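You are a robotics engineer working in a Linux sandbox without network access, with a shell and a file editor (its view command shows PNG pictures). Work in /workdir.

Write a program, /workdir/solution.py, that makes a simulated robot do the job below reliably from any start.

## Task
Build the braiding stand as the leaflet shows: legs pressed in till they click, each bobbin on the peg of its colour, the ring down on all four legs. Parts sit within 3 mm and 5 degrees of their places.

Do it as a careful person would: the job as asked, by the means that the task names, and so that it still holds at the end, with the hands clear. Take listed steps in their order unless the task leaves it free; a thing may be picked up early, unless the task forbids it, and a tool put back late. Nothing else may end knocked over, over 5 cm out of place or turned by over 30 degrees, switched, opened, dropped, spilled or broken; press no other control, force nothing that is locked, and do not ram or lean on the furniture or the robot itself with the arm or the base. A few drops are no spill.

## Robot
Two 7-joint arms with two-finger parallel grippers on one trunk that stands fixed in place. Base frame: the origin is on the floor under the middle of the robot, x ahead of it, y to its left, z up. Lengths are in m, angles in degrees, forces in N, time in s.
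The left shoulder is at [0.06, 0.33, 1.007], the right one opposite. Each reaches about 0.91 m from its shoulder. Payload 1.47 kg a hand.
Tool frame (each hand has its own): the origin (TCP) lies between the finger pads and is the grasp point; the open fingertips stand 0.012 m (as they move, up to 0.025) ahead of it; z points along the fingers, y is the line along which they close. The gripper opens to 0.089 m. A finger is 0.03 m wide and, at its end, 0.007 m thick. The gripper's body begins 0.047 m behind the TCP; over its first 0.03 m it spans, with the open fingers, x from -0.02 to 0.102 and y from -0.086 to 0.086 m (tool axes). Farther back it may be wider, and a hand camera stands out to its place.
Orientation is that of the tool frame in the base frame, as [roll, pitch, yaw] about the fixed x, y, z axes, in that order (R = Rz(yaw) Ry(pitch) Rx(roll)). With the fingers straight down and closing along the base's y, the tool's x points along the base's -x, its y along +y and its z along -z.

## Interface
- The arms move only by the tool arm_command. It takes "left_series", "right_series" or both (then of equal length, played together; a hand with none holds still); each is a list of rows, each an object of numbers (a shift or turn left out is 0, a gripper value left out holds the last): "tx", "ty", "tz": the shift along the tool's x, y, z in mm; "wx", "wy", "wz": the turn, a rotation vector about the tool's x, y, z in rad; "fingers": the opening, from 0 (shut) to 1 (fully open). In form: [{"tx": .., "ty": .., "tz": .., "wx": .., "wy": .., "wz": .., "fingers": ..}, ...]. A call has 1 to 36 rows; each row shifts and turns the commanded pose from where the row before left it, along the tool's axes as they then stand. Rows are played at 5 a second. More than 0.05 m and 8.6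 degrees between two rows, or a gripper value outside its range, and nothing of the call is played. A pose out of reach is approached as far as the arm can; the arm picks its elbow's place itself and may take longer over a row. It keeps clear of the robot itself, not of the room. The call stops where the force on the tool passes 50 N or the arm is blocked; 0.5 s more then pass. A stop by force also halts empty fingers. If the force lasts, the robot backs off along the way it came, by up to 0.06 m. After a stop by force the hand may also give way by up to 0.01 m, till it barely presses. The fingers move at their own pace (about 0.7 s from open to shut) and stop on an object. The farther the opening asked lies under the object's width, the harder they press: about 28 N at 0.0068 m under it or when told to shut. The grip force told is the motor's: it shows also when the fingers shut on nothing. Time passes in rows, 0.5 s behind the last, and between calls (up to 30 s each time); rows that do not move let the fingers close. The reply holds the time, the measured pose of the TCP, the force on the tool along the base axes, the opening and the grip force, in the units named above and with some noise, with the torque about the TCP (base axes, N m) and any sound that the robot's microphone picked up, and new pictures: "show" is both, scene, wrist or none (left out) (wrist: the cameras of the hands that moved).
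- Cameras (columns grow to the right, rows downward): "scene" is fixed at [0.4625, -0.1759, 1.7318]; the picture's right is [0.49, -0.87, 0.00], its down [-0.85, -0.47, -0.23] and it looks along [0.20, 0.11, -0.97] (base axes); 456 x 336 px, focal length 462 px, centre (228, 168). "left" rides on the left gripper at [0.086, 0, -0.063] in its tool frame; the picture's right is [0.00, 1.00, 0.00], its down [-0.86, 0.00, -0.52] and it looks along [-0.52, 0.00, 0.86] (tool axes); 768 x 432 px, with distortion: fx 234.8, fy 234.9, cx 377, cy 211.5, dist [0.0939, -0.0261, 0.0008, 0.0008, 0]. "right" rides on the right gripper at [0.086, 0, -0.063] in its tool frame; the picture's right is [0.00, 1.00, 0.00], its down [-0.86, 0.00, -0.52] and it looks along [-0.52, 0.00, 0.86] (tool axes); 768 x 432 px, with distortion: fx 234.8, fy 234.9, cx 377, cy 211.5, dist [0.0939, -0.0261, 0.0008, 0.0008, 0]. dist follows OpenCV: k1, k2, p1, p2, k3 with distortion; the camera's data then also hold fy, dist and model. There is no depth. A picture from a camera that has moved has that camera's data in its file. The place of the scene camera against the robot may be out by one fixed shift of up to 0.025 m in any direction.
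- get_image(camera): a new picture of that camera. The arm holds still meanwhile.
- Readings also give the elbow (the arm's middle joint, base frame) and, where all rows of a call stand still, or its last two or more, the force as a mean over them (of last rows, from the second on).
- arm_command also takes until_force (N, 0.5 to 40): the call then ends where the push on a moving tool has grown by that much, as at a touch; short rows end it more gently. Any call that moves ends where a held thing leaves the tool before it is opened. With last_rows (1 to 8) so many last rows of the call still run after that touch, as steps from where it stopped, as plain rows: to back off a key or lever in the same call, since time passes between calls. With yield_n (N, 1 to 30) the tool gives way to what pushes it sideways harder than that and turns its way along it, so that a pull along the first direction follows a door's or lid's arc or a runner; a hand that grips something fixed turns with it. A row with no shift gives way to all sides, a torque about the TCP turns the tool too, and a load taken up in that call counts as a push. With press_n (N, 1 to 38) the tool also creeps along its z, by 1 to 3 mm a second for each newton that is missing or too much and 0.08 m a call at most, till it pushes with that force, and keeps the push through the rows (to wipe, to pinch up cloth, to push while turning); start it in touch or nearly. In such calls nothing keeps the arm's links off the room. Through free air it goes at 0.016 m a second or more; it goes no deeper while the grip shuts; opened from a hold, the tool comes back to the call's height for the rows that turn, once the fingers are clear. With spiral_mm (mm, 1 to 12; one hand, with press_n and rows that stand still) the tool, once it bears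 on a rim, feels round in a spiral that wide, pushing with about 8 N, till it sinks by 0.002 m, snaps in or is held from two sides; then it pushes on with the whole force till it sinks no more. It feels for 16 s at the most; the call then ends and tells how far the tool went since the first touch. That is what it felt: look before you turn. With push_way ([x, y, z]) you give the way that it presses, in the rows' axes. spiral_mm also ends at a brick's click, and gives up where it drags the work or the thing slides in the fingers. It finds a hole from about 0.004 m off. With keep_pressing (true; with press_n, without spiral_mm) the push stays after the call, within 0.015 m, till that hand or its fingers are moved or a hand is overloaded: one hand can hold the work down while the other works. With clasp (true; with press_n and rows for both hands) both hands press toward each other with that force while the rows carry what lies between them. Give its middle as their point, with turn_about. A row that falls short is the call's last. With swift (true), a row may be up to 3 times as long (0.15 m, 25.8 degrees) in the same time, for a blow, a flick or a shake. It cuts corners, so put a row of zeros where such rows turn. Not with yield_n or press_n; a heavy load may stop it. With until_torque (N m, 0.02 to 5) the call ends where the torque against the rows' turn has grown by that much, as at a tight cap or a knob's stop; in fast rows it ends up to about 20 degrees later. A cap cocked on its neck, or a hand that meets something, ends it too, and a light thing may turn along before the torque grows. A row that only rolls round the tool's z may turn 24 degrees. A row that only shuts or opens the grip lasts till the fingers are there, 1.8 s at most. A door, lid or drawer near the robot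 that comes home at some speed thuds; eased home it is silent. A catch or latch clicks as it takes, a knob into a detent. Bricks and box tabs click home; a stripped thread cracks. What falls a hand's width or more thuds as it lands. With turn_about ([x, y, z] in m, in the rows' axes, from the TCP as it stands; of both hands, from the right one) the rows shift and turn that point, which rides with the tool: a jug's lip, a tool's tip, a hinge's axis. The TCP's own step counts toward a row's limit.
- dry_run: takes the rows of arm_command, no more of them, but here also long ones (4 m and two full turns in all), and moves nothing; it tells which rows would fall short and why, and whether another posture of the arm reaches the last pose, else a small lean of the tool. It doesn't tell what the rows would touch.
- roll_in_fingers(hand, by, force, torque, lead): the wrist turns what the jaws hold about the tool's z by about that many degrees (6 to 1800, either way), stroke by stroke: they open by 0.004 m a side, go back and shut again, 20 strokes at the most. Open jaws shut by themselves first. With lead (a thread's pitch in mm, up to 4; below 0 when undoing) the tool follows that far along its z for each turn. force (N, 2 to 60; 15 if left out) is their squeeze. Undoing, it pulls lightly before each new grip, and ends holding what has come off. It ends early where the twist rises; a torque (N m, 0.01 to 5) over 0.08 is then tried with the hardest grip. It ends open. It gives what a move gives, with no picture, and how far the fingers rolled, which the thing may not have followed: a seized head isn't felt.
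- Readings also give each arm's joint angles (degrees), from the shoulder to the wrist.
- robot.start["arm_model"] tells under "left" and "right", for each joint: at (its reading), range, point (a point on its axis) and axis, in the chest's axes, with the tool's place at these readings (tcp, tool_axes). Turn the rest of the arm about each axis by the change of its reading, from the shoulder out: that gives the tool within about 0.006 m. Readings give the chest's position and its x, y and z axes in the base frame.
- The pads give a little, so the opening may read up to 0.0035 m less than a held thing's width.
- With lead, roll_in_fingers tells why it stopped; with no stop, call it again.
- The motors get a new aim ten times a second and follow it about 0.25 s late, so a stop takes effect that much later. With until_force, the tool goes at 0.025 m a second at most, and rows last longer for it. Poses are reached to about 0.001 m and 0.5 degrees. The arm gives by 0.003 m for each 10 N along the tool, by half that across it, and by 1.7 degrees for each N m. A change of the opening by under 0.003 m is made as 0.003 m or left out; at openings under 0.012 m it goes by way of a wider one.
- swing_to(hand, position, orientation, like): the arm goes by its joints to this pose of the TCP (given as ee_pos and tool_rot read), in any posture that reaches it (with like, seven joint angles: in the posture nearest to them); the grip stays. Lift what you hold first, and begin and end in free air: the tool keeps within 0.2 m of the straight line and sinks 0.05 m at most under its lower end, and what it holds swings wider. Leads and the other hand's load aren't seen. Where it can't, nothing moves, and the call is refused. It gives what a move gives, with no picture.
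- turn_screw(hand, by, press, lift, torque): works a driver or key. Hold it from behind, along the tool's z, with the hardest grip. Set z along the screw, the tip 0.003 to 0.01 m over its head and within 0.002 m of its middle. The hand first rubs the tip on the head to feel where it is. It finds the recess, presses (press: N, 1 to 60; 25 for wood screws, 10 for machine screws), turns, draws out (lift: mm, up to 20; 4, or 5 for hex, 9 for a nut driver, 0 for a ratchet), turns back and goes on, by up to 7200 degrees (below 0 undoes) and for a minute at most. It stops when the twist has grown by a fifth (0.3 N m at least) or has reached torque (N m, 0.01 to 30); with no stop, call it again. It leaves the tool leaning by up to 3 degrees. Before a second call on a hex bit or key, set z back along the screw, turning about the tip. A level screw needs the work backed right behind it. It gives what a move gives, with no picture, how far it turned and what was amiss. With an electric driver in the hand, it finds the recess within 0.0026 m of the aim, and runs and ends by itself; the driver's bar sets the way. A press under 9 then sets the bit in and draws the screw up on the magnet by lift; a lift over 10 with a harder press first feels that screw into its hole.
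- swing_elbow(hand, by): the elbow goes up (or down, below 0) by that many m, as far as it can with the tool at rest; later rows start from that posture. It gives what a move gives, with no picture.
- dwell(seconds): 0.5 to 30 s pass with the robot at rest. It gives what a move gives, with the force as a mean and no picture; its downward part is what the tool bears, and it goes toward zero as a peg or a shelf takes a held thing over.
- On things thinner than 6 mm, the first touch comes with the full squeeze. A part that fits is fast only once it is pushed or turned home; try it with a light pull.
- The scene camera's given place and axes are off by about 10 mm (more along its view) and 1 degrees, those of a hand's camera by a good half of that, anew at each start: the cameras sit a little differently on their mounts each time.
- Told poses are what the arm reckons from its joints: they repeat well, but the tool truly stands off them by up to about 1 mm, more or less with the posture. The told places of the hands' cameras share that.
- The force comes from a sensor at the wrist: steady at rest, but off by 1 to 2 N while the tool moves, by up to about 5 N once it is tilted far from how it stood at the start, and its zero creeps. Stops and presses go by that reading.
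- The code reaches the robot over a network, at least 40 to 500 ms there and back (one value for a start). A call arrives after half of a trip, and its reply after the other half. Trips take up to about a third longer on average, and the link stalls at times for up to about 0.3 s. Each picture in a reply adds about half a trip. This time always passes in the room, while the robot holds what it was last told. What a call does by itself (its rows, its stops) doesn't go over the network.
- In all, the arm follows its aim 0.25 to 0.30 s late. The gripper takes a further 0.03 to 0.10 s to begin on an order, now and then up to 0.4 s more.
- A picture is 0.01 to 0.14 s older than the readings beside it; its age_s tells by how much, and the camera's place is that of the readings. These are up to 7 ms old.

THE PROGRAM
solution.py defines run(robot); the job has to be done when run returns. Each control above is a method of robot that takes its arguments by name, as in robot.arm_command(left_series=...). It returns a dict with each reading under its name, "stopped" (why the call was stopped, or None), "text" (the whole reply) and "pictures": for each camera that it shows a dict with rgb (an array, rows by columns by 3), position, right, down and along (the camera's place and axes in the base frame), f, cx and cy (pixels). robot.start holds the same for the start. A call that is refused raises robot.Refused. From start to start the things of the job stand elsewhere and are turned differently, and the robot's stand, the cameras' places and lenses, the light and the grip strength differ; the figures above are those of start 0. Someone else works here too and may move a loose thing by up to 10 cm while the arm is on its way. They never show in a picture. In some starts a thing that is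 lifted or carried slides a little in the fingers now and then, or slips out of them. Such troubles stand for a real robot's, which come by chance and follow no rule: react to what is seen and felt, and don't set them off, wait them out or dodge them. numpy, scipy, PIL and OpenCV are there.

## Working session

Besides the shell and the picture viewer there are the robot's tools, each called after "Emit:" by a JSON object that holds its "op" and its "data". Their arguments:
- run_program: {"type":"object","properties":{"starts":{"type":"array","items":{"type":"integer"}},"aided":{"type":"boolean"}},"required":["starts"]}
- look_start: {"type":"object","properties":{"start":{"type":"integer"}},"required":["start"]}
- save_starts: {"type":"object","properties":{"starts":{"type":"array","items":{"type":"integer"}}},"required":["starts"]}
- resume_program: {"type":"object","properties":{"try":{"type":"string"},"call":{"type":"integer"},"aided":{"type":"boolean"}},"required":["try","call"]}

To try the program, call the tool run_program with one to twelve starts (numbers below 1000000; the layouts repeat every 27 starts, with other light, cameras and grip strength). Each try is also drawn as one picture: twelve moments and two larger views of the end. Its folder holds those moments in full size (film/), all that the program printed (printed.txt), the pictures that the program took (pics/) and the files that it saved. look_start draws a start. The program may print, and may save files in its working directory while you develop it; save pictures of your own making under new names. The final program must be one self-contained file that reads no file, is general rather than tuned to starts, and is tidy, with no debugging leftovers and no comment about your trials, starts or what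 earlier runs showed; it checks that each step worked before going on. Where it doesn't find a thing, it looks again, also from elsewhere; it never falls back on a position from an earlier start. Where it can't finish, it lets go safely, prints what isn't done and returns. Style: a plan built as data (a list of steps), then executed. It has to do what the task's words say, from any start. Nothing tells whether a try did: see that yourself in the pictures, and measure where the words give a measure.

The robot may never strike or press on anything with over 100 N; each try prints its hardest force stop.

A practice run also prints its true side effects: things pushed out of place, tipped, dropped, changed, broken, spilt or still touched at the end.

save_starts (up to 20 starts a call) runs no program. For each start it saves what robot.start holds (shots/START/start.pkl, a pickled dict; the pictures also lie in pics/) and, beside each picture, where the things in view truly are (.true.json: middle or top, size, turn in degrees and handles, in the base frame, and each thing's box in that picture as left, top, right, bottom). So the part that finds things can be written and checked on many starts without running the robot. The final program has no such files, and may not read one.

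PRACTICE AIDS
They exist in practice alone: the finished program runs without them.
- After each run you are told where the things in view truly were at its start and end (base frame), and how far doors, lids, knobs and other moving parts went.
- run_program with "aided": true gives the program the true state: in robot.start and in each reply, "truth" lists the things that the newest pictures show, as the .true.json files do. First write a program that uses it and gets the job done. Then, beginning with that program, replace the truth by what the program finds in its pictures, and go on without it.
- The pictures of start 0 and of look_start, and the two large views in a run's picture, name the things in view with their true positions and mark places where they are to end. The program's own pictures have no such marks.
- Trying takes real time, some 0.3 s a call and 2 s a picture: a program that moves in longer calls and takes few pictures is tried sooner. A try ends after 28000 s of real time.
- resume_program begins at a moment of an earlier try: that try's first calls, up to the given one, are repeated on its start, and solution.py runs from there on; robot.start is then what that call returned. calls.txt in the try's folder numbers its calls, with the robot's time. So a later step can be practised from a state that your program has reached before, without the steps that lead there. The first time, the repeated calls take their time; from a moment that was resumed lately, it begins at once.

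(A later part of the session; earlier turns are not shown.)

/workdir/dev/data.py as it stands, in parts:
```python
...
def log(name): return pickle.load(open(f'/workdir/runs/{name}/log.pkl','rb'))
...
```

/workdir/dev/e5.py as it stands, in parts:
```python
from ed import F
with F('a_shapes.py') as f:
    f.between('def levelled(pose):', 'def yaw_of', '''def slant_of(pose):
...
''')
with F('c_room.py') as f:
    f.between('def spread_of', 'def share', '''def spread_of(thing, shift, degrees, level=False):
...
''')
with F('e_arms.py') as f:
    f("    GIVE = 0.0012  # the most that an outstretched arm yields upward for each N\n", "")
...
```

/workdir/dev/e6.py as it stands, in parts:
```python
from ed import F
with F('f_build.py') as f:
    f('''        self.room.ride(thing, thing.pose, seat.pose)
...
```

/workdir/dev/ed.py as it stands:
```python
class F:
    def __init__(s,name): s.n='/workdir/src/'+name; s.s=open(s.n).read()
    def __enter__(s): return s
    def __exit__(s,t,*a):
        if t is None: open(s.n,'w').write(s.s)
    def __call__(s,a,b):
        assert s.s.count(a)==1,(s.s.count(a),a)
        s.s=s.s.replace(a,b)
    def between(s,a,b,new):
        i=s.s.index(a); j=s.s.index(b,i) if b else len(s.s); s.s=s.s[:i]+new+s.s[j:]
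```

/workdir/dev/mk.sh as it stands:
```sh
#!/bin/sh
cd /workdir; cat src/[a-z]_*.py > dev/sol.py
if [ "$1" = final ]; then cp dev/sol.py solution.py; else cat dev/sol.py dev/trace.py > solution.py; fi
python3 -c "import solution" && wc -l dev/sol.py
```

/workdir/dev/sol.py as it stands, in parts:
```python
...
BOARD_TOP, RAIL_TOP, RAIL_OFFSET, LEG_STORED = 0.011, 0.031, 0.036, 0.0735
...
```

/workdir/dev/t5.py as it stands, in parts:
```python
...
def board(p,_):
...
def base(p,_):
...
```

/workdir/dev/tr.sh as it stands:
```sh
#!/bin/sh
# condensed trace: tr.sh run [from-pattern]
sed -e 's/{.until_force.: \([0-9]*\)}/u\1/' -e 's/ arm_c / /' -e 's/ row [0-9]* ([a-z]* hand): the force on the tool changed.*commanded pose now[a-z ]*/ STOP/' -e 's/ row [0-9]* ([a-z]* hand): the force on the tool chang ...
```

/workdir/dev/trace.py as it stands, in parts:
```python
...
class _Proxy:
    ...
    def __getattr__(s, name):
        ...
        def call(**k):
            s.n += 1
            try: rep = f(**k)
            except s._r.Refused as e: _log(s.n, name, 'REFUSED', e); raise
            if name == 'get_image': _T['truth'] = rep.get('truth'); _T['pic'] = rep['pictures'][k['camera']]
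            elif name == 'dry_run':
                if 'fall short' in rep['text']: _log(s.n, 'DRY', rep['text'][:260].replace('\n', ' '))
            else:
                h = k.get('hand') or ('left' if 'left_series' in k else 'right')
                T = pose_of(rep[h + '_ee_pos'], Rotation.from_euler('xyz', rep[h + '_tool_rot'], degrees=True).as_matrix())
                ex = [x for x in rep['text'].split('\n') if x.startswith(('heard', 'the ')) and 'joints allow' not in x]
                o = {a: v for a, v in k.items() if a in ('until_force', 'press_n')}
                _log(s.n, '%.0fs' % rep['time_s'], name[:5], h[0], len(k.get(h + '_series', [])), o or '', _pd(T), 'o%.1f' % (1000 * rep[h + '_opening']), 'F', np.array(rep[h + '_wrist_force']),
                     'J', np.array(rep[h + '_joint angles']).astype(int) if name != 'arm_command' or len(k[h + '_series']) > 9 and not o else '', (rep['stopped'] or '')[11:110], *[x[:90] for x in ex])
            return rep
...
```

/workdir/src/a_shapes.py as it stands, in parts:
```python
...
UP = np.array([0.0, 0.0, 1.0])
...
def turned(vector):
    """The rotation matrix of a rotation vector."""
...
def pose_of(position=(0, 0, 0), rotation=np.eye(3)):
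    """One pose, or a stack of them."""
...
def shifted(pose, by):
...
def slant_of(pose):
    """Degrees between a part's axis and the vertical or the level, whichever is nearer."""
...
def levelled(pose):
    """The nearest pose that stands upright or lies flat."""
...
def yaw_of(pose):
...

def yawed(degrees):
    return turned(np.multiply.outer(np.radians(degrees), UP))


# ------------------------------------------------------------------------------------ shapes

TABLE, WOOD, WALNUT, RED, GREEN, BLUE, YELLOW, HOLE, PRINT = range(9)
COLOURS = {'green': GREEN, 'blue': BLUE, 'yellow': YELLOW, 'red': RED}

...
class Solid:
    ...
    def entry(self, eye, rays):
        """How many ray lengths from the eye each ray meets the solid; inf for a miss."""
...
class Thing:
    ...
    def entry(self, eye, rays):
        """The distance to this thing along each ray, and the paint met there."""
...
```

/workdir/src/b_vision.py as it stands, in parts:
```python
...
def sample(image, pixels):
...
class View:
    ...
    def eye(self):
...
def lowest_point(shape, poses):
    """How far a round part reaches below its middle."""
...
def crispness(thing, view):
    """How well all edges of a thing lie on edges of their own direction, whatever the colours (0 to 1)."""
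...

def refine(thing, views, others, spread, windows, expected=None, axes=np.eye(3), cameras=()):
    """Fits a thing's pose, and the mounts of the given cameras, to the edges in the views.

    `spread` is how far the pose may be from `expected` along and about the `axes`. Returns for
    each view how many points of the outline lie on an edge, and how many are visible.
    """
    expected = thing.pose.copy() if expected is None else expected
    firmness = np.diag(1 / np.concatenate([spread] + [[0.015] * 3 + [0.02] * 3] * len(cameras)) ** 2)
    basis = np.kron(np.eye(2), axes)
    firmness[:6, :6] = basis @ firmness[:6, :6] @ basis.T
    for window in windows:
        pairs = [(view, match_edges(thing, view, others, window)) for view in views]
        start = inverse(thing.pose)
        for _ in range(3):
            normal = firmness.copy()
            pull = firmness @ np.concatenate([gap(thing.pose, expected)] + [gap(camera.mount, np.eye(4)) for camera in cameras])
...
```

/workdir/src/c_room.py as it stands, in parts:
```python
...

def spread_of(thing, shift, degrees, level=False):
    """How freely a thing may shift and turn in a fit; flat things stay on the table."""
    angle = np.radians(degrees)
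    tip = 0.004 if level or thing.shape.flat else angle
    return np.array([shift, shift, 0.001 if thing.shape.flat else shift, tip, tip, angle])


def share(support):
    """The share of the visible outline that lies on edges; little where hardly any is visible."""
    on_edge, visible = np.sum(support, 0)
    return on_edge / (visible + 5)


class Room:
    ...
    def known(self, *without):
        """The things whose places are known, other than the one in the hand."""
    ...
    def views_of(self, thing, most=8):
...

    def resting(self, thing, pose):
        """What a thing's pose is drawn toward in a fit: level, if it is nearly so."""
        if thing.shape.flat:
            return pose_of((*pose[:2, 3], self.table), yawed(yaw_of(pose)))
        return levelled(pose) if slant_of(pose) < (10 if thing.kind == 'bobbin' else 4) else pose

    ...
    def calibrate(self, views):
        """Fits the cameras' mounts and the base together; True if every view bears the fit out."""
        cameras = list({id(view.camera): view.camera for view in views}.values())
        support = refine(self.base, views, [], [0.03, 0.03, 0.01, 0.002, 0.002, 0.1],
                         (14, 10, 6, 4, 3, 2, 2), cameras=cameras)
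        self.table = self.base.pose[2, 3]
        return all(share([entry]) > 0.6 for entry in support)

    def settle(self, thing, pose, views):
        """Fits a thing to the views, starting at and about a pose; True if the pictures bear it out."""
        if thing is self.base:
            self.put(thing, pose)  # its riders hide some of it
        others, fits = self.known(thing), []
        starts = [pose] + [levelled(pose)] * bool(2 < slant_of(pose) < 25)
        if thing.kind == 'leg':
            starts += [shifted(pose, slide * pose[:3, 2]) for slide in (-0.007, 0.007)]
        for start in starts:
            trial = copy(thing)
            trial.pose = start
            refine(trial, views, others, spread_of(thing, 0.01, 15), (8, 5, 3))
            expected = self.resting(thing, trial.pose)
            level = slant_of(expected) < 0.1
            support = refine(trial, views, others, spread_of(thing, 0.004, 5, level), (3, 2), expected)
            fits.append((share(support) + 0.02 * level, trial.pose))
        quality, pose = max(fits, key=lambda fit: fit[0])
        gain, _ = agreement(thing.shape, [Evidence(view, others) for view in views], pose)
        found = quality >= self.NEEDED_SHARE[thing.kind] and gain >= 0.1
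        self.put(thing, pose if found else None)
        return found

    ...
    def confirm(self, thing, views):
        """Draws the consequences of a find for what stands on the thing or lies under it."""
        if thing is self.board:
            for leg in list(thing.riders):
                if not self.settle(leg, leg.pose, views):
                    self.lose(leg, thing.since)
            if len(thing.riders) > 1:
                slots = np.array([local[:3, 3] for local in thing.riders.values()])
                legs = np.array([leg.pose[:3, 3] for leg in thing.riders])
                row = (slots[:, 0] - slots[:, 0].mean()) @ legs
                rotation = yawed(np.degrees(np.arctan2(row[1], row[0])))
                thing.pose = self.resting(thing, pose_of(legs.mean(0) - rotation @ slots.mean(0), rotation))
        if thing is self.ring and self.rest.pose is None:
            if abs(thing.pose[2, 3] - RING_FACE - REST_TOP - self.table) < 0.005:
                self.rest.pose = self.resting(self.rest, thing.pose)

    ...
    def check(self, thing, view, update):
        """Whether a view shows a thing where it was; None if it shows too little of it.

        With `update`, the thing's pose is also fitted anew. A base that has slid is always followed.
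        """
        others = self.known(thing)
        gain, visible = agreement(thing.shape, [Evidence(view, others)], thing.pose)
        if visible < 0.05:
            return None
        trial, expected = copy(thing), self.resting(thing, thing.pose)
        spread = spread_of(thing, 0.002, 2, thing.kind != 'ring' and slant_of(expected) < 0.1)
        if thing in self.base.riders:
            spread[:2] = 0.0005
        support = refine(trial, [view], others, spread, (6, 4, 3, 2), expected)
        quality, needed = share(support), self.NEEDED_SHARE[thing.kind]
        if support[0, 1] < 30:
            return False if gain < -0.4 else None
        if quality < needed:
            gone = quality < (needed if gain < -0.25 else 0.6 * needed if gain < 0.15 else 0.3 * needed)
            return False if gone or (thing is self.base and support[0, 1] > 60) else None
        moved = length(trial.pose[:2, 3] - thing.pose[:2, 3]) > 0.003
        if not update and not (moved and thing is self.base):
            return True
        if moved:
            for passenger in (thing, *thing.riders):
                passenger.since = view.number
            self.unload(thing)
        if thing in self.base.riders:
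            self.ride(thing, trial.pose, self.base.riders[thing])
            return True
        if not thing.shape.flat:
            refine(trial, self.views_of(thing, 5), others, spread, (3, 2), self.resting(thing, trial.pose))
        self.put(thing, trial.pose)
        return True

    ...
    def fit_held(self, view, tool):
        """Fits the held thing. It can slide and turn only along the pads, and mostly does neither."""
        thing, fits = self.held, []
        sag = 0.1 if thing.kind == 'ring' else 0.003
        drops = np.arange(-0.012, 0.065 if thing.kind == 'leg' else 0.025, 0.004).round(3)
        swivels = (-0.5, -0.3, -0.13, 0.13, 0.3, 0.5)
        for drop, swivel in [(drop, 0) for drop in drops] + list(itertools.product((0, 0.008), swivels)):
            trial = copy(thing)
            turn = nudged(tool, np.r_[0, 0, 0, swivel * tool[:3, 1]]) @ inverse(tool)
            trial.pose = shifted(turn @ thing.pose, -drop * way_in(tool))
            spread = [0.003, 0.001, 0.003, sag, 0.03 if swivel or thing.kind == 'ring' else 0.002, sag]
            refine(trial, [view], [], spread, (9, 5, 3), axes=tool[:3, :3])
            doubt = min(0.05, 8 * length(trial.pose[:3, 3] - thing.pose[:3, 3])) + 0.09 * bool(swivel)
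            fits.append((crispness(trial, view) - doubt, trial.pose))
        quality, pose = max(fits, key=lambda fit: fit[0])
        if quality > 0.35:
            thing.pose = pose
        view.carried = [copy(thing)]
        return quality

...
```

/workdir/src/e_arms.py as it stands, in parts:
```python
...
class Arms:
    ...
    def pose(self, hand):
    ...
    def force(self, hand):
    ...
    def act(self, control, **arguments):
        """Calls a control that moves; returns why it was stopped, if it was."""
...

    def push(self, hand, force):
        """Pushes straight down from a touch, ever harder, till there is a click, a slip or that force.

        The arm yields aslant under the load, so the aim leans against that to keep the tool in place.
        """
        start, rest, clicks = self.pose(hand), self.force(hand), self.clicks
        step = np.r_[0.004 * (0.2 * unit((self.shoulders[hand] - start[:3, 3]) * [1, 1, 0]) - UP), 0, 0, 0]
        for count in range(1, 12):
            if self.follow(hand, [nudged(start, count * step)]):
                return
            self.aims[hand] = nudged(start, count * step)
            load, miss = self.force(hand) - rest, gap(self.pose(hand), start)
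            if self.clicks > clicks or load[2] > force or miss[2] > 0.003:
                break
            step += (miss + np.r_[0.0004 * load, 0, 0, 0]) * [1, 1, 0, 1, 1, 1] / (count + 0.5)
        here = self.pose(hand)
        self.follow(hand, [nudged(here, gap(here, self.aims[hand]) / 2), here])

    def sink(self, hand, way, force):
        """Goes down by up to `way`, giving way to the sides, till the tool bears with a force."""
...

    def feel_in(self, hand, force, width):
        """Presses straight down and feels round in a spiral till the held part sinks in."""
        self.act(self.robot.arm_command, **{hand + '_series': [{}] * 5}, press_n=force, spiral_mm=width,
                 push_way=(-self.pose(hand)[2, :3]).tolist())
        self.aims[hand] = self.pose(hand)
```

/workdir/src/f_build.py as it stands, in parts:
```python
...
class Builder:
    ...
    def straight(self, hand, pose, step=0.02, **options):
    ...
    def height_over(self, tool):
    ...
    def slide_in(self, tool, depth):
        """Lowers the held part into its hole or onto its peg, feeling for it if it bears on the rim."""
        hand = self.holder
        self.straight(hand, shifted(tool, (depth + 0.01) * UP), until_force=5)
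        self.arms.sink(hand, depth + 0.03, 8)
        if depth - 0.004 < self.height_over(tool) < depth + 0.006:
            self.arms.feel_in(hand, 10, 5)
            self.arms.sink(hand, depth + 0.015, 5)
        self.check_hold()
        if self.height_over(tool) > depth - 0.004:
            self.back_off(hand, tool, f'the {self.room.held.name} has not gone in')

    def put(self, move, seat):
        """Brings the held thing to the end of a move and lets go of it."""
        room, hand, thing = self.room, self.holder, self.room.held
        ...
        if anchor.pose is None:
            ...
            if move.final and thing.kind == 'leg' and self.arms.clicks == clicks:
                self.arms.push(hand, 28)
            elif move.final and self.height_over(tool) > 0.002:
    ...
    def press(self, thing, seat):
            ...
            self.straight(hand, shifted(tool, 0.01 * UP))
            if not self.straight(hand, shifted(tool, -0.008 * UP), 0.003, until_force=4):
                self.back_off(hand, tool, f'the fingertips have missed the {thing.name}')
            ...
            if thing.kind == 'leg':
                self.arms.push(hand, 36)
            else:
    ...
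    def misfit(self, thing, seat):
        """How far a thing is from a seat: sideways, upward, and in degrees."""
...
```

```bash
cd /workdir/dev; cat > e7.py <<'EOF'
from ed import F
with F('c_room.py') as f:
    f.between('def spread_of', 'def share', '')
    f.between('    def resting(self', '    def put(self', '''    def floor_under(self, point):
        """The height of the flat thing, or else the table, that lies under a point."""
        flats = [thing for thing in (self.base, self.board, self.rest) if thing.pose is not None]
        return max([self.table] + [point[2] - thing.entry(point, -UP[None])[0][0] for thing in flats])

    def prior(self, thing, pose, shift, degrees):
        """What a pose is drawn toward in a fit, and how far it may differ: things tend to rest level."""
        spread = np.repeat([shift, np.radians(degrees)], 3)
        if thing.shape.flat:
            pose, spread[2:5] = on_level(pose, self.table), (0.001, 0.004, 0.004)
        elif slant_of(pose) < (10 if thing.kind == 'bobbin' else 4):
            pose, spread[3:5] = levelled(pose), 0.02 if thing.kind == 'ring' else 0.004
            height = pose[2, 3] - lowest_point(thing.shape, pose) - self.floor_under(pose[:3, 3])
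            if thing in self.base.riders:
                spread[:2] = 0.0005
            elif abs(height) < 0.007:
                pose, spread[2] = shifted(pose, -height * UP), 0.0003
        return pose, spread

''')
    f('''            refine(trial, views, others, spread_of(thing, 0.01, 15), (8, 5, 3))
            expected = self.resting(thing, trial.pose)
            level = slant_of(expected) < 0.1
            support = refine(trial, views, others, spread_of(thing, 0.004, 5, level), (3, 2), expected)
            fits.append((share(support) + 0.02 * level, trial.pose))
''', '''            refine(trial, views, others, (8, 5, 3), *loose(start))
            expected, spread = self.prior(thing, trial.pose, 0.004, 5)
            support = refine(trial, views, others, (3, 2), expected, spread)
            fits.append((share(support) + 0.02 * (slant_of(expected) < 0.1), trial.pose))
'''.replace('*loose(start)', 'start, loose'))
    f('''        others, fits = self.known(thing), []
        starts =''', '''        others, fits = self.known(thing), []
        loose = self.prior(thing, pose, 0.01, 15)[1] if thing.shape.flat else np.repeat([0.01, 0.26], 3)
        starts =''')
    f('''        support = refine(self.base, views, [], [0.03, 0.03, 0.01, 0.002, 0.002, 0.1],
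                         (14, 10, 6, 4, 3, 2, 2), cameras=cameras)''', '''        support = refine(self.base, views, [], (14, 10, 6, 4, 3, 2, 2), self.base.pose,
                         [0.03, 0.03, 0.01, 0.002, 0.002, 0.1], cameras=cameras)''')
    f("thing.pose = self.resting(thing, pose_of(legs.mean(0) - rotation @ slots.mean(0), rotation))", "thing.pose = on_level(pose_of(legs.mean(0) - rotation @ slots.mean(0), rotation), self.table)")
    f("self.rest.pose = self.resting(self.rest, thing.pose)", "self.rest.pose = on_level(thing.pose, self.table)")
    f('''        trial, expected = copy(thing), self.resting(thing, thing.pose)
        spread = spread_of(thing, 0.002, 2, thing.kind != 'ring' and slant_of(expected) < 0.1)
        if thing in self.base.riders:
            spread[:2] = 0.0005
        support = refine(trial, [view], others, spread, (6, 4, 3, 2), expected)
''', '''        trial = copy(thing)
        support = refine(trial, [view], others, (6, 4, 3, 2), *self.prior(thing, thing.pose, 0.002, 2))
''')
    f("refine(trial, self.views_of(thing, 5), others, spread, (3, 2), self.resting(thing, trial.pose))", "refine(trial, self.views_of(thing, 5), others, (3, 2), *self.prior(thing, trial.pose, 0.002, 2))")
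    f("refine(trial, [view], [], spread, (9, 5, 3), axes=tool[:3, :3])", "refine(trial, [view], [], (9, 5, 3), trial.pose, spread, axes=tool[:3, :3])")
with F('b_vision.py') as f:
    f("def refine(thing, views, others, spread, windows, expected=None, axes=np.eye(3), cameras=()):", "def refine(thing, views, others, windows, expected, spread, axes=np.eye(3), cameras=()):")
    f("    expected = thing.pose.copy() if expected is None else expected\n", "")
with F('a_shapes.py') as f:
    f('''def yawed(degrees):
    return turned(np.multiply.outer(np.radians(degrees), UP))
''', '''def yawed(degrees):
    return turned(np.multiply.outer(np.radians(degrees), UP))


def on_level(pose, height):
    """A pose set upright at a height."""
    return pose_of((*pose[:2, 3], height), yawed(yaw_of(pose)))
''')
with F('e_arms.py') as f:
    f('''    def push(self, hand, force):
        """Pushes straight down from a touch, ever harder, till there is a click, a slip or that force.
''', '''    def push(self, hand, force, lowest):
        """Pushes straight down from a touch till there is a click, that force or the lowest height.
''')
    f("or miss[2] > 0.003:", "or self.pose(hand)[2, 3] < lowest:")
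    f.between('    def feel_in(', None, '''    def bear_down(self, hand, **options):
        """Presses steadily downward for a while; `sink` has to follow, to end the pressure."""
        self.act(self.robot.arm_command, **{hand + '_series': [{}] * 10}, press_n=9,
                 push_way=(-self.pose(hand)[2, :3]).tolist(), **options)
        self.aims[hand] = self.pose(hand)
''')
with F('f_build.py') as f:
    f('''        self.arms.sink(hand, depth + 0.03, 8)
        if depth - 0.004 < self.height_over(tool) < depth + 0.006:
            self.arms.feel_in(hand, 10, 5)
            self.arms.sink(hand, depth + 0.015, 5)
''', '''        self.arms.sink(hand, depth + 0.03, 8)
        if 0.003 < self.height_over(tool) < depth + 0.006:
            self.arms.bear_down(hand)
            if self.height_over(tool) > depth - 0.004:
                self.arms.bear_down(hand, spiral_mm=4)
            self.arms.sink(hand, depth + 0.015, 4)
''')
    f("self.arms.push(hand, 28)", "self.arms.push(hand, 28, min(tool[2, 3], self.arms.pose(hand)[2, 3]) - 0.003)")
    f("self.arms.push(hand, 36)", "self.arms.push(hand, 36, self.arms.pose(hand)[2, 3] - seat.depth)")
    f("if not self.straight(hand, shifted(tool, -0.008 * UP), 0.003, until_force=4):", "if not self.straight(hand, shifted(tool, -(self.misfit(thing, seat)[1] + 0.01) * UP), 0.003, until_force=4):")
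EOF
python3 e7.py; python3 t4.py 2>&1 | cut -c1-200 | awk '{print substr($0,1,200)}' | sed 's/ le / /g' ; ./mk.sh
```

```text
1 True t 11.7 ri 0,0,-1/1 0,-1,0/0 -1,-1,-3/0 -1,-1,-3/0 0,0,-4/0 -1,0,-2/0 gr 0,-2,1/3 bl -1,-1,-1/0 ye 0,-1,0/0 re -1,-1,-1/0 | 
5 True t 11.2 ri 1,-1,1/0 1,-1,-1/0 1,-1,0/0 1,0,0/0 1,-1,0/0 1,-2,0/0 gr 1,-1,1/0 bl 1,-1,1/0 ye 1,-1,0/0 re 1,-1,1/0 | 
6 True t 11.2 ri -1,-2,0/0 0,-1,0/0 0,-1,-1/0 0,-1,-1/0 0,-1,-1/0 0,-1,-1/0 gr 0,-1,0/0 bl 0,-1,0/0 ye 1,-1,0/0 re 0,-1,0/0 | 
12 True t 11.3 ri 1,-1,0/0 -1,1,0/0 0,0,0/0 0,0,0/0 0,1,0/0 0,0,0/0 gr 0,1,0/0 bl -1,0,0/0 ye 0,0,0/0 re -1,1,0/0 | 
13 True t 11.6 ri 0,-1,1/0 0,0,0/0 0,0,1/0 0,0,1/0 0,0,1/0 0,0,2/0 gr -1,0,1/0 bl 0,0,1/0 ye 0,0,1/0 re 0,0,1/0 | 
17 True t 11.0 ri 0,0,0/0 0,0,0/0 0,0,0/0 0,0,0/0 0,0,0/0 0,0,-1/0 gr 0,0,1/1 bl 0,0,0/0 ye 0,0,0/0 re 0,0,0/0 | 
18 True t 11.7 ri 1,0,1/1 0,1,0/0 0,0,1/0 0,1,1/0 0,1,1/0 0,1,0/0 gr 0,1,0/0 bl 0,0,0/0 ye 0,0,0/0 re 0,1,0/0 | 
19 True t 10.9 ri 0,1,1/0 0,0,0/0 0,0,-1/0 0,0,-1/0 0,0,-1/0 0,0,-1/0 gr 0,0,0/0 bl 0,0,0/0 ye 0,0,0/0 re 0,0,0/0 | 
21 True t 10.4 ri 0,0,0/0 0,0,0/0 0,0,-1/0 0,0,-1/0 0,0,-1/0 0,0,-1/0 gr -1,1,0/0 bl 0,0,0/0 ye 0,0,0/0 re 0,0,0/0 | 
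22 True t 10.8 ri 1,1,0/0 -1,1,0/0 -1,1,-1/0 -1,1,-1/0 0,2,-2/0 -1,1,-1/0 gr 0,1,0/0 bl -1,1,0/0 ye 0,0,0/0 re -1,1,0/0 | 
23 True t 10.6 ri 1,0,0/0 1,1,0/0 1,1,0/0 1,1,0/0 1,1,0/0 1,1,0/0 gr 1,1,-1/0 bl 1,1,0/0 ye 1,1,0/0 re 1,1,0/0 | 
24 True t 11.3 ri -1,0,0/0 0,0,0/0 0,0,-1/0 0,0,-1/0 0,0,-1/0 0,0,-1/0 gr 0,0,-1/0 bl 0,0,0/0 ye 0,0,-1/0 re -1,0,-1/0 | 
1770 dev/sol.py
```

```bash
cd /workdir/dev; cat > e8.py <<'EOF'
from ed import F
with F('c_room.py') as f:
    f('''            if thing in self.base.riders:
                spread[:2] = 0.0005
            elif''', '''            if thing in self.board.riders:
                height = pose[2, 3] - self.table - LEG_STORED
            if thing in self.base.riders:
                spread[:2] = 0.0005
            elif''')
EOF
python3 e8.py; ./mk.sh; cat > sum.sh <<'EOF'
#!/bin/sh
# summary of traces: sum.sh 022
for r in /workdir/runs/$1_*; do echo "$(basename $r): $(grep -c 'press_n' $r/trace.txt) bear, $(grep -c 'first touch' $r/trace.txt) drag, $(grep -c PRESS $r/trace.txt) press, $(grep -c 'RELAY' $r/trace.txt) relay, $(grep -c 'LOST [a-z]' $r/trace.txt) lost, $(grep '^real' $r/trace.txt | cut -c1-9)"; grep -E "Error" $r/trace.txt; done
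EOF
chmod +x sum.sh
```

```text
1772 dev/sol.py
```

Emit:
{"op": "run_program", "data": {"starts": [1,6,12,15,16,17,21,22,23], "aided": true}}

```text
start 1: the simulator could not run this start; take another

start 6: the simulator could not run this start; take another

start 12: the simulator could not run this start; take another

start 15: the simulator could not run this start; take another

start 16: the simulator could not run this start; take another

start 17: the program ran to its end; ended at 621 s after 279 calls; force stops 0; side effects: none; picture: runs/022_start17/film.png
truly, at the start (base frame, m): braiding stand base middle [0.655, -0.187, 0.763], turned -91.0 degrees; braiding bobbin middle [0.689, -0.014, 0.771], turned 10.0 degrees; braiding bobbin middle [0.73, 0.142, 0.76], turned 129.0 degrees; braiding bobbin middle [0.759, -0.065, 0.765], turned 175.0 degrees; braiding bobbin middle [0.631, -0.014, 0.771], turned -40.0 degrees; braiding ring middle [0.682, -0.421, 0.776], turned -107.0 degrees; stand leg middle [0.573, 0.056, 0.813], turned -90.0 degrees; stand leg middle [0.631, 0.056, 0.813], turned -90.0 degrees; stand leg middle [0.689, 0.056, 0.813], turned -90.0 degrees; stand leg middle [0.747, 0.056, 0.813], turned -90.0 degrees; spool pack middle [0.572, 0.325, 0.759], turned -95.0 degrees; spool pack middle [0.572, 0.419, 0.759], turned -86.0 degrees; spool pack middle [0.66, 0.325, 0.759], turned -84.0 degrees; leg board middle [0.66, 0.02, 0.755], turned -90.0 degrees
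truly, at the end (base frame, m): braiding stand base middle [0.655, -0.187, 0.763], turned -91.0 degrees; braiding bobbin middle [0.583, -0.112, 0.784], turned -5.0 degrees; braiding bobbin middle [0.58, -0.26, 0.784], turned 108.0 degrees; braiding bobbin middle [0.728, -0.263, 0.784], turned 88.0 degrees; braiding bobbin middle [0.731, -0.115, 0.784], turned -67.0 degrees; braiding ring middle [0.655, -0.188, 0.858], turned -91.0 degrees; stand leg middle [0.693, -0.227, 0.807], turned -111.0 degrees; stand leg middle [0.695, -0.149, 0.807], turned -94.0 degrees; stand leg middle [0.617, -0.148, 0.807], turned -105.0 degrees; stand leg middle [0.616, -0.226, 0.807], turned -139.0 degrees; spool pack middle [0.572, 0.325, 0.759], turned -95.0 degrees; spool pack middle [0.572, 0.419, 0.759], turned -86.0 degrees; spool pack middle [0.66, 0.325, 0.759], turned -84.0 degrees; spool pack middle [0.66, 0.419, 0.759], turned -92.0 degrees; mat middle [0.66, 0.372, 0.742], turned -90.0 degrees; ring rest middle [0.682, -0.421, 0.753], turned -107.0 degrees
The stand is built.

start 21: the simulator could not run this start; take another

start 22: the simulator could not run this start; take another

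start 23: the simulator could not run this start; take another
```

```bash
/workdir/dev/sum.sh 022
```

```text
022_start1: 0 bear, 0 drag, 0 press, 0 relay, 0 lost, 
022_start12: 0 bear, 0 drag, 0 press, 1 relay, 1 lost, 
022_start15: 0 bear, 0 drag, 0 press, 0 relay, 0 lost, 
022_start16: 1 bear, 0 drag, 0 press, 0 relay, 0 lost, 
022_start17: 4 bear, 2 drag, 0 press, 0 relay, 0 lost, real 3710
022_start21: 3 bear, 1 drag, 0 press, 1 relay, 0 lost, 
022_start22: 0 bear, 0 drag, 0 press, 0 relay, 0 lost, 
022_start23: 4 bear, 1 drag, 0 press, 0 relay, 0 lost, 
022_start6: 3 bear, 0 drag, 0 press, 2 relay, 0 lost, 
```

```bash
cd /workdir; free -m; nproc; cat /sys/fs/cgroup/memory.max /sys/fs/cgroup/memory.events /sys/fs/cgroup/memory.peak 2>/dev/null; dmesg 2>/dev/null | tail -3; for r in runs/022_*; do echo "$r: $(ls $r | tr '\n' ' ') $(stat -c %y $r/trace.txt | cut -c12-19) $(grep -E '^[0-9]+ [0-9]+s' $r/trace.txt | tail -1 | cut -c1-30)"; done; ps aux --sort=-rss | head -5 | cut -c1-160; df -h /workdir | tail -1
```

```text
               total        used        free      shared  buff/cache   available
Mem:            3984         324        3700          13         168        3660
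Swap:              0           0           0
2
runs/022_start1: pics printed.txt solution.py trace.txt  01:25:18 178 309s arm_c l 4 {'until_for
runs/022_start12: pics printed.txt solution.py trace.txt  00:36:11 151 275s arm_c l 13  [0.5348 -
runs/022_start15: pics printed.txt solution.py trace.txt  00:35:53 154 285s arm_c r 13  [0.5191 -
runs/022_start16: pics printed.txt solution.py trace.txt  01:25:17 167 283s arm_c r 6 {'until_for
runs/022_start17: calls.txt film film.png pics printed.txt shots.pkl solution.py trace.txt  01:30:16 279 621s swing l 0  [0.4601 0.
runs/022_start21: pics printed.txt solution.py trace.txt  00:36:10 145 292s arm_c r 16  [0.7437 -
runs/022_start22: pics printed.txt solution.py trace.txt  01:25:17 160 310s arm_c l 12  [0.6222 0
runs/022_start23: pics printed.txt solution.py trace.txt  01:25:18 162 309s arm_c l 10 {'until_fo
runs/022_start6: pics printed.txt solution.py trace.txt  01:25:20 163 314s arm_c l 5  [0.6568 0.
USER       PID %CPU %MEM    VSZ   RSS TTY      STAT START   TIME COMMAND
root         1  0.2  0.3  65648 13592 ?        S<Ll Dec30   1:14 /process_api --firecracker-init --addr 0.0.0.0:2024 --max-ws-buffer-size 32768 --block-local-co
agent     7678  0.0  0.1   7112  4208 ?        R    01:31   0:00 ps aux --sort=-rss
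agent      449  0.0  0.0   6116  3416 ?        Ss   Dec30   0:00 bash /dev/fd/3
/dev/vda        252G  2.3G   79G   3% /
```

```bash
cd /workdir/dev; cat > e9.py <<'EOF'
from ed import F
with F('b_vision.py') as f:
    f('''    pixels = pixels.astype(np.float32)
    return cv2.remap(image, pixels[..., 0], pixels[..., 1], cv2.INTER_LINEAR, borderMode=cv2.BORDER_REPLICATE)
''', '''    x, y = np.moveaxis(np.float32(pixels), -1, 0)
    return cv2.remap(np.asarray(image, np.float32), x, y, cv2.INTER_LINEAR, borderMode=cv2.BORDER_REPLICATE)
''')
    f("        self.rgb = self.rgb.astype(np.float32)\n", "")
    f("np.arange(0, count, 2) for count", "np.arange(0, count, 2, np.int16) for count")
    f('''        self.smooth = np.log(cv2.GaussianBlur(self.rgb, (0, 0), 1.0) + 4)
        self.light, self.matches = self.match_paints()
''', '''        self.matches = self.match_paints().astype(np.float16)
''')
    f('''    def match_paints(self):
        tints, light = self.smooth[..., [0, 2]] - self.smooth[..., [1]], self.smooth.mean(-1)
''', '''    def softened(self):
        """The logarithm of the slightly blurred colours."""
        return np.log(cv2.GaussianBlur(np.float32(self.rgb), (0, 0), 1.0) + 4)

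    def match_paints(self):
        soft = self.softened()
        tints, light = soft[..., [0, 2]] - soft[..., [1]], soft.mean(-1)
''')
    f("        return light, matches\n", "        return matches\n")
    f("matches = view.matches[:, ::2, ::2]", "matches = np.float32(view.matches[:, ::2, ::2])")
    f('''    prints = [np.clip(cv2.GaussianBlur(view.light, (0, 0), 1.5) - cv2.GaussianBlur(view.light, (0, 0), 10), -0.3, 0.3)
              for view in views]
''', '''    prints = [np.clip(cv2.GaussianBlur(light, (0, 0), 1.5) - cv2.GaussianBlur(light, (0, 0), 10), -0.3, 0.3)
              for light in (view.softened().mean(-1) for view in views)]
''')
    f("def crispness(thing, view):", "def crispness(thing, view, soft):")
    f("sample(view.smooth, lines + way) - sample(view.smooth, lines - way)", "sample(soft, lines + way) - sample(soft, lines - way)")
with F('c_room.py') as f:
    f("thing, fits = self.held, []", "thing, soft, fits = self.held, view.softened(), []")
    f("crispness(trial, view)", "crispness(trial, view, soft)")
EOF
python3 e9.py; python3 mem.py;  python3 t4.py 2>&1 | cut -c1-200 | sed 's/ le / /g' | head -4; cd ..; for r in 022_start17 022_start21 022_start23; do echo $r; dev/tr.sh $r | grep -B4 -A1 "first touch" | grep -vE "^ look|^--" | cut -c1-175 | sed 's/ J .*first touch/ went/; s/ J row 5.*/ SANK/' ; done
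```

```text
import 85 85
shots 86 87
views 210 184
find 284 189
planner 284 183
leg 284 187
bobbin 284 187
1 True t 15.2 ri 0,0,-1/1 -1,-1,0/0 -1,-1,0/0 -1,-1,0/0 -1,0,0/0 -1,-1,-1/0 gr 0,-2,1/2 bl -1,-1,-1/0 ye 0,-1,0/0 re -1,-1,-1/0 | 
5 True t 15.2 ri 1,-1,1/0 1,-1,-1/0 1,-1,1/0 1,0,1/0 1,-1,1/0 1,-2,1/0 gr 1,-1,1/0 bl 1,-1,1/0 ye 1,-1,0/0 re 1,-1,1/0 | 
6 True t 14.7 ri -1,-2,0/0 0,-1,0/0 0,-1,0/0 0,-1,0/0 0,-1,0/0 0,-1,0/0 gr 0,-1,0/0 bl 0,-1,0/0 ye 1,-1,0/0 re 0,-1,0/0 | 
12 True t 14.4 ri 1,-1,0/0 -1,1,0/0 0,0,0/0 0,0,0/0 0,1,0/0 0,0,0/0 gr 0,1,0/0 bl -1,0,0/0 ye 0,0,0/0 re -1,1,0/0 | 
022_start17
 slide_in [.7280 -.2626 .7978|-8.1 -0.1 -0.0]
148 261s r 2 u5 [.7281 -.2626 .8296|-8.0 -0.1 0.2] o35.7 F [-0.3 0.4 -0.6]
149 263s r 18 u8 [.7279 -.2628 .8168|-8.0 -0.2 0.2] o35.7 F [-0.7 -0.3 -0.2] J STOP
150 266s r 10 {'press_n': 9} [.7284 -.2627 .8171|-8.0 -0.1 0.2] o35.7 F [-5.6 -0.2 8.5]
151 269s r 10 {'press_n': 9} [.7263 -.2622 .7972|-8.0 3.3 0.5] o35.7 F [-0.7 0. 0.7] J row 10 (right hand): it sank and bears again, or is held from two sides; the commanded p
152 270s r 13 u4 [.7264 -.2622 .7972|-8.0 3.3 0.5] o35.7 F [-0.2 0. 0.7] J STOP
 slide_in [.6539 -.2392 .8654|-0.6 9.9 -0.4]
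255 578s r 3 u5 [.6538 -.2391 .8904|-0.8 10.1 -0.3] o55.1 F [-0.2 0.5 -1.9]
256 580s r 15 u8 [.6538 -.2388 .8805|-0.8 10.1 -0.3] o55.1 F [-1.9 -0.2 -0.2] J STOP
257 583s r 10 {'press_n': 9} [.6538 -.2387 .8804|-0.7 10.1 -0.2] o55.1 F [-5.4 -1.3 7.7]
258 586s r 10 {'press_n': 9} [.6525 -.2394 .8656|-1.0 11.8 -0.4] o55.1 F [-0.6 0.8 0.3] J row 10 (right hand): it sank and bears again, or is held from two sides; the commande
259 587s r 10 u4 [.6523 -.2394 .8656|-0.9 11.8 -0.4] o55.1 F [-0.8 0.8 -1.1] J STOP
022_start21
 slide_in [.6082 -.1868 .8113|-46.8 39.9 -0.1]
99 206s l 3 u5 [.6084 -.1871 .8365|-46.7 39.9 0.0] o21.6 F [0. 0. -0.1]
100 208s l 16 u8 [.6081 -.1870 .8232|-46.7 39.7 -0.2] o21.6 F [-1.7 0.8 -0.5] J STOP
101 211s l 10 {'press_n': 9} [.6087 -.1871 .8244|-46.8 40.0 0.1] o21.6 F [-4.1 3.9 9.4]
102 214s l 10 {'press_n': 9} [.6068 -.1853 .8109|-46.3 41.9 -0.7] o21.6 F [-0.3 0.2 1. ] J row 10 (left hand): it sank and bears again, or is held from two sides; the commande
103 215s l 11 u4 [.6067 -.1853 .8109|-46.3 41.9 -0.7] o21.6 F [0.1 0. 1.6] J STOP
022_start23
 slide_in [.6191 -.0595 .8123|-37.9 39.9 0.1]
122 220s l 3 u5 [.6192 -.0594 .8370|-37.8 39.6 0.3] o21.6 F [-1.2 0.5 -0.2]
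123 222s l 16 u8 [.6193 -.0594 .8248|-37.7 39.6 0.3] o21.6 F [-1.4 0.2 -0.4] J STOP
124 224s l 10 {'press_n': 9} [.6194 -.0599 .8248|-37.9 39.8 0.4] o21.6 F [-4.9 3.3 8.9]
125 228s l 10 {'press_n': 9} [.6180 -.0585 .8117|-37.8 41.3 0.2] o21.6 F [-0.9 0.4 0.1] J row 10 (left hand): it sank and bears again, or is held from two sides; the commanded
126 229s l 11 u4 [.6178 -.0586 .8117|-37.8 41.3 0.2] o21.6 F [-1. 0.3 0.5] J STOP
```

```bash
cd /workdir/dev; sed -i 's/            self.arms.bear_down(hand)$/            self.arms.bear_down(hand, yield_n=1)/' ../src/f_build.py; sed -i "s/\$(grep -c 'first touch' \$r\/trace.txt) drag/\$(grep -c 'spiral_mm' \$r\/trace.txt) spiral/" sum.sh; sed -i "s/if a in ('until_force', 'press_n')/if a in ('until_force', 'press_n', 'spiral_mm')/" trace.py; ./mk.sh; (while true; do echo "$(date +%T) $(free -m | awk '/Mem/{print $3}')"; sleep 30; done > /tmp/mem.log 2>&1 &)
```

```text
1775 dev/sol.py
```

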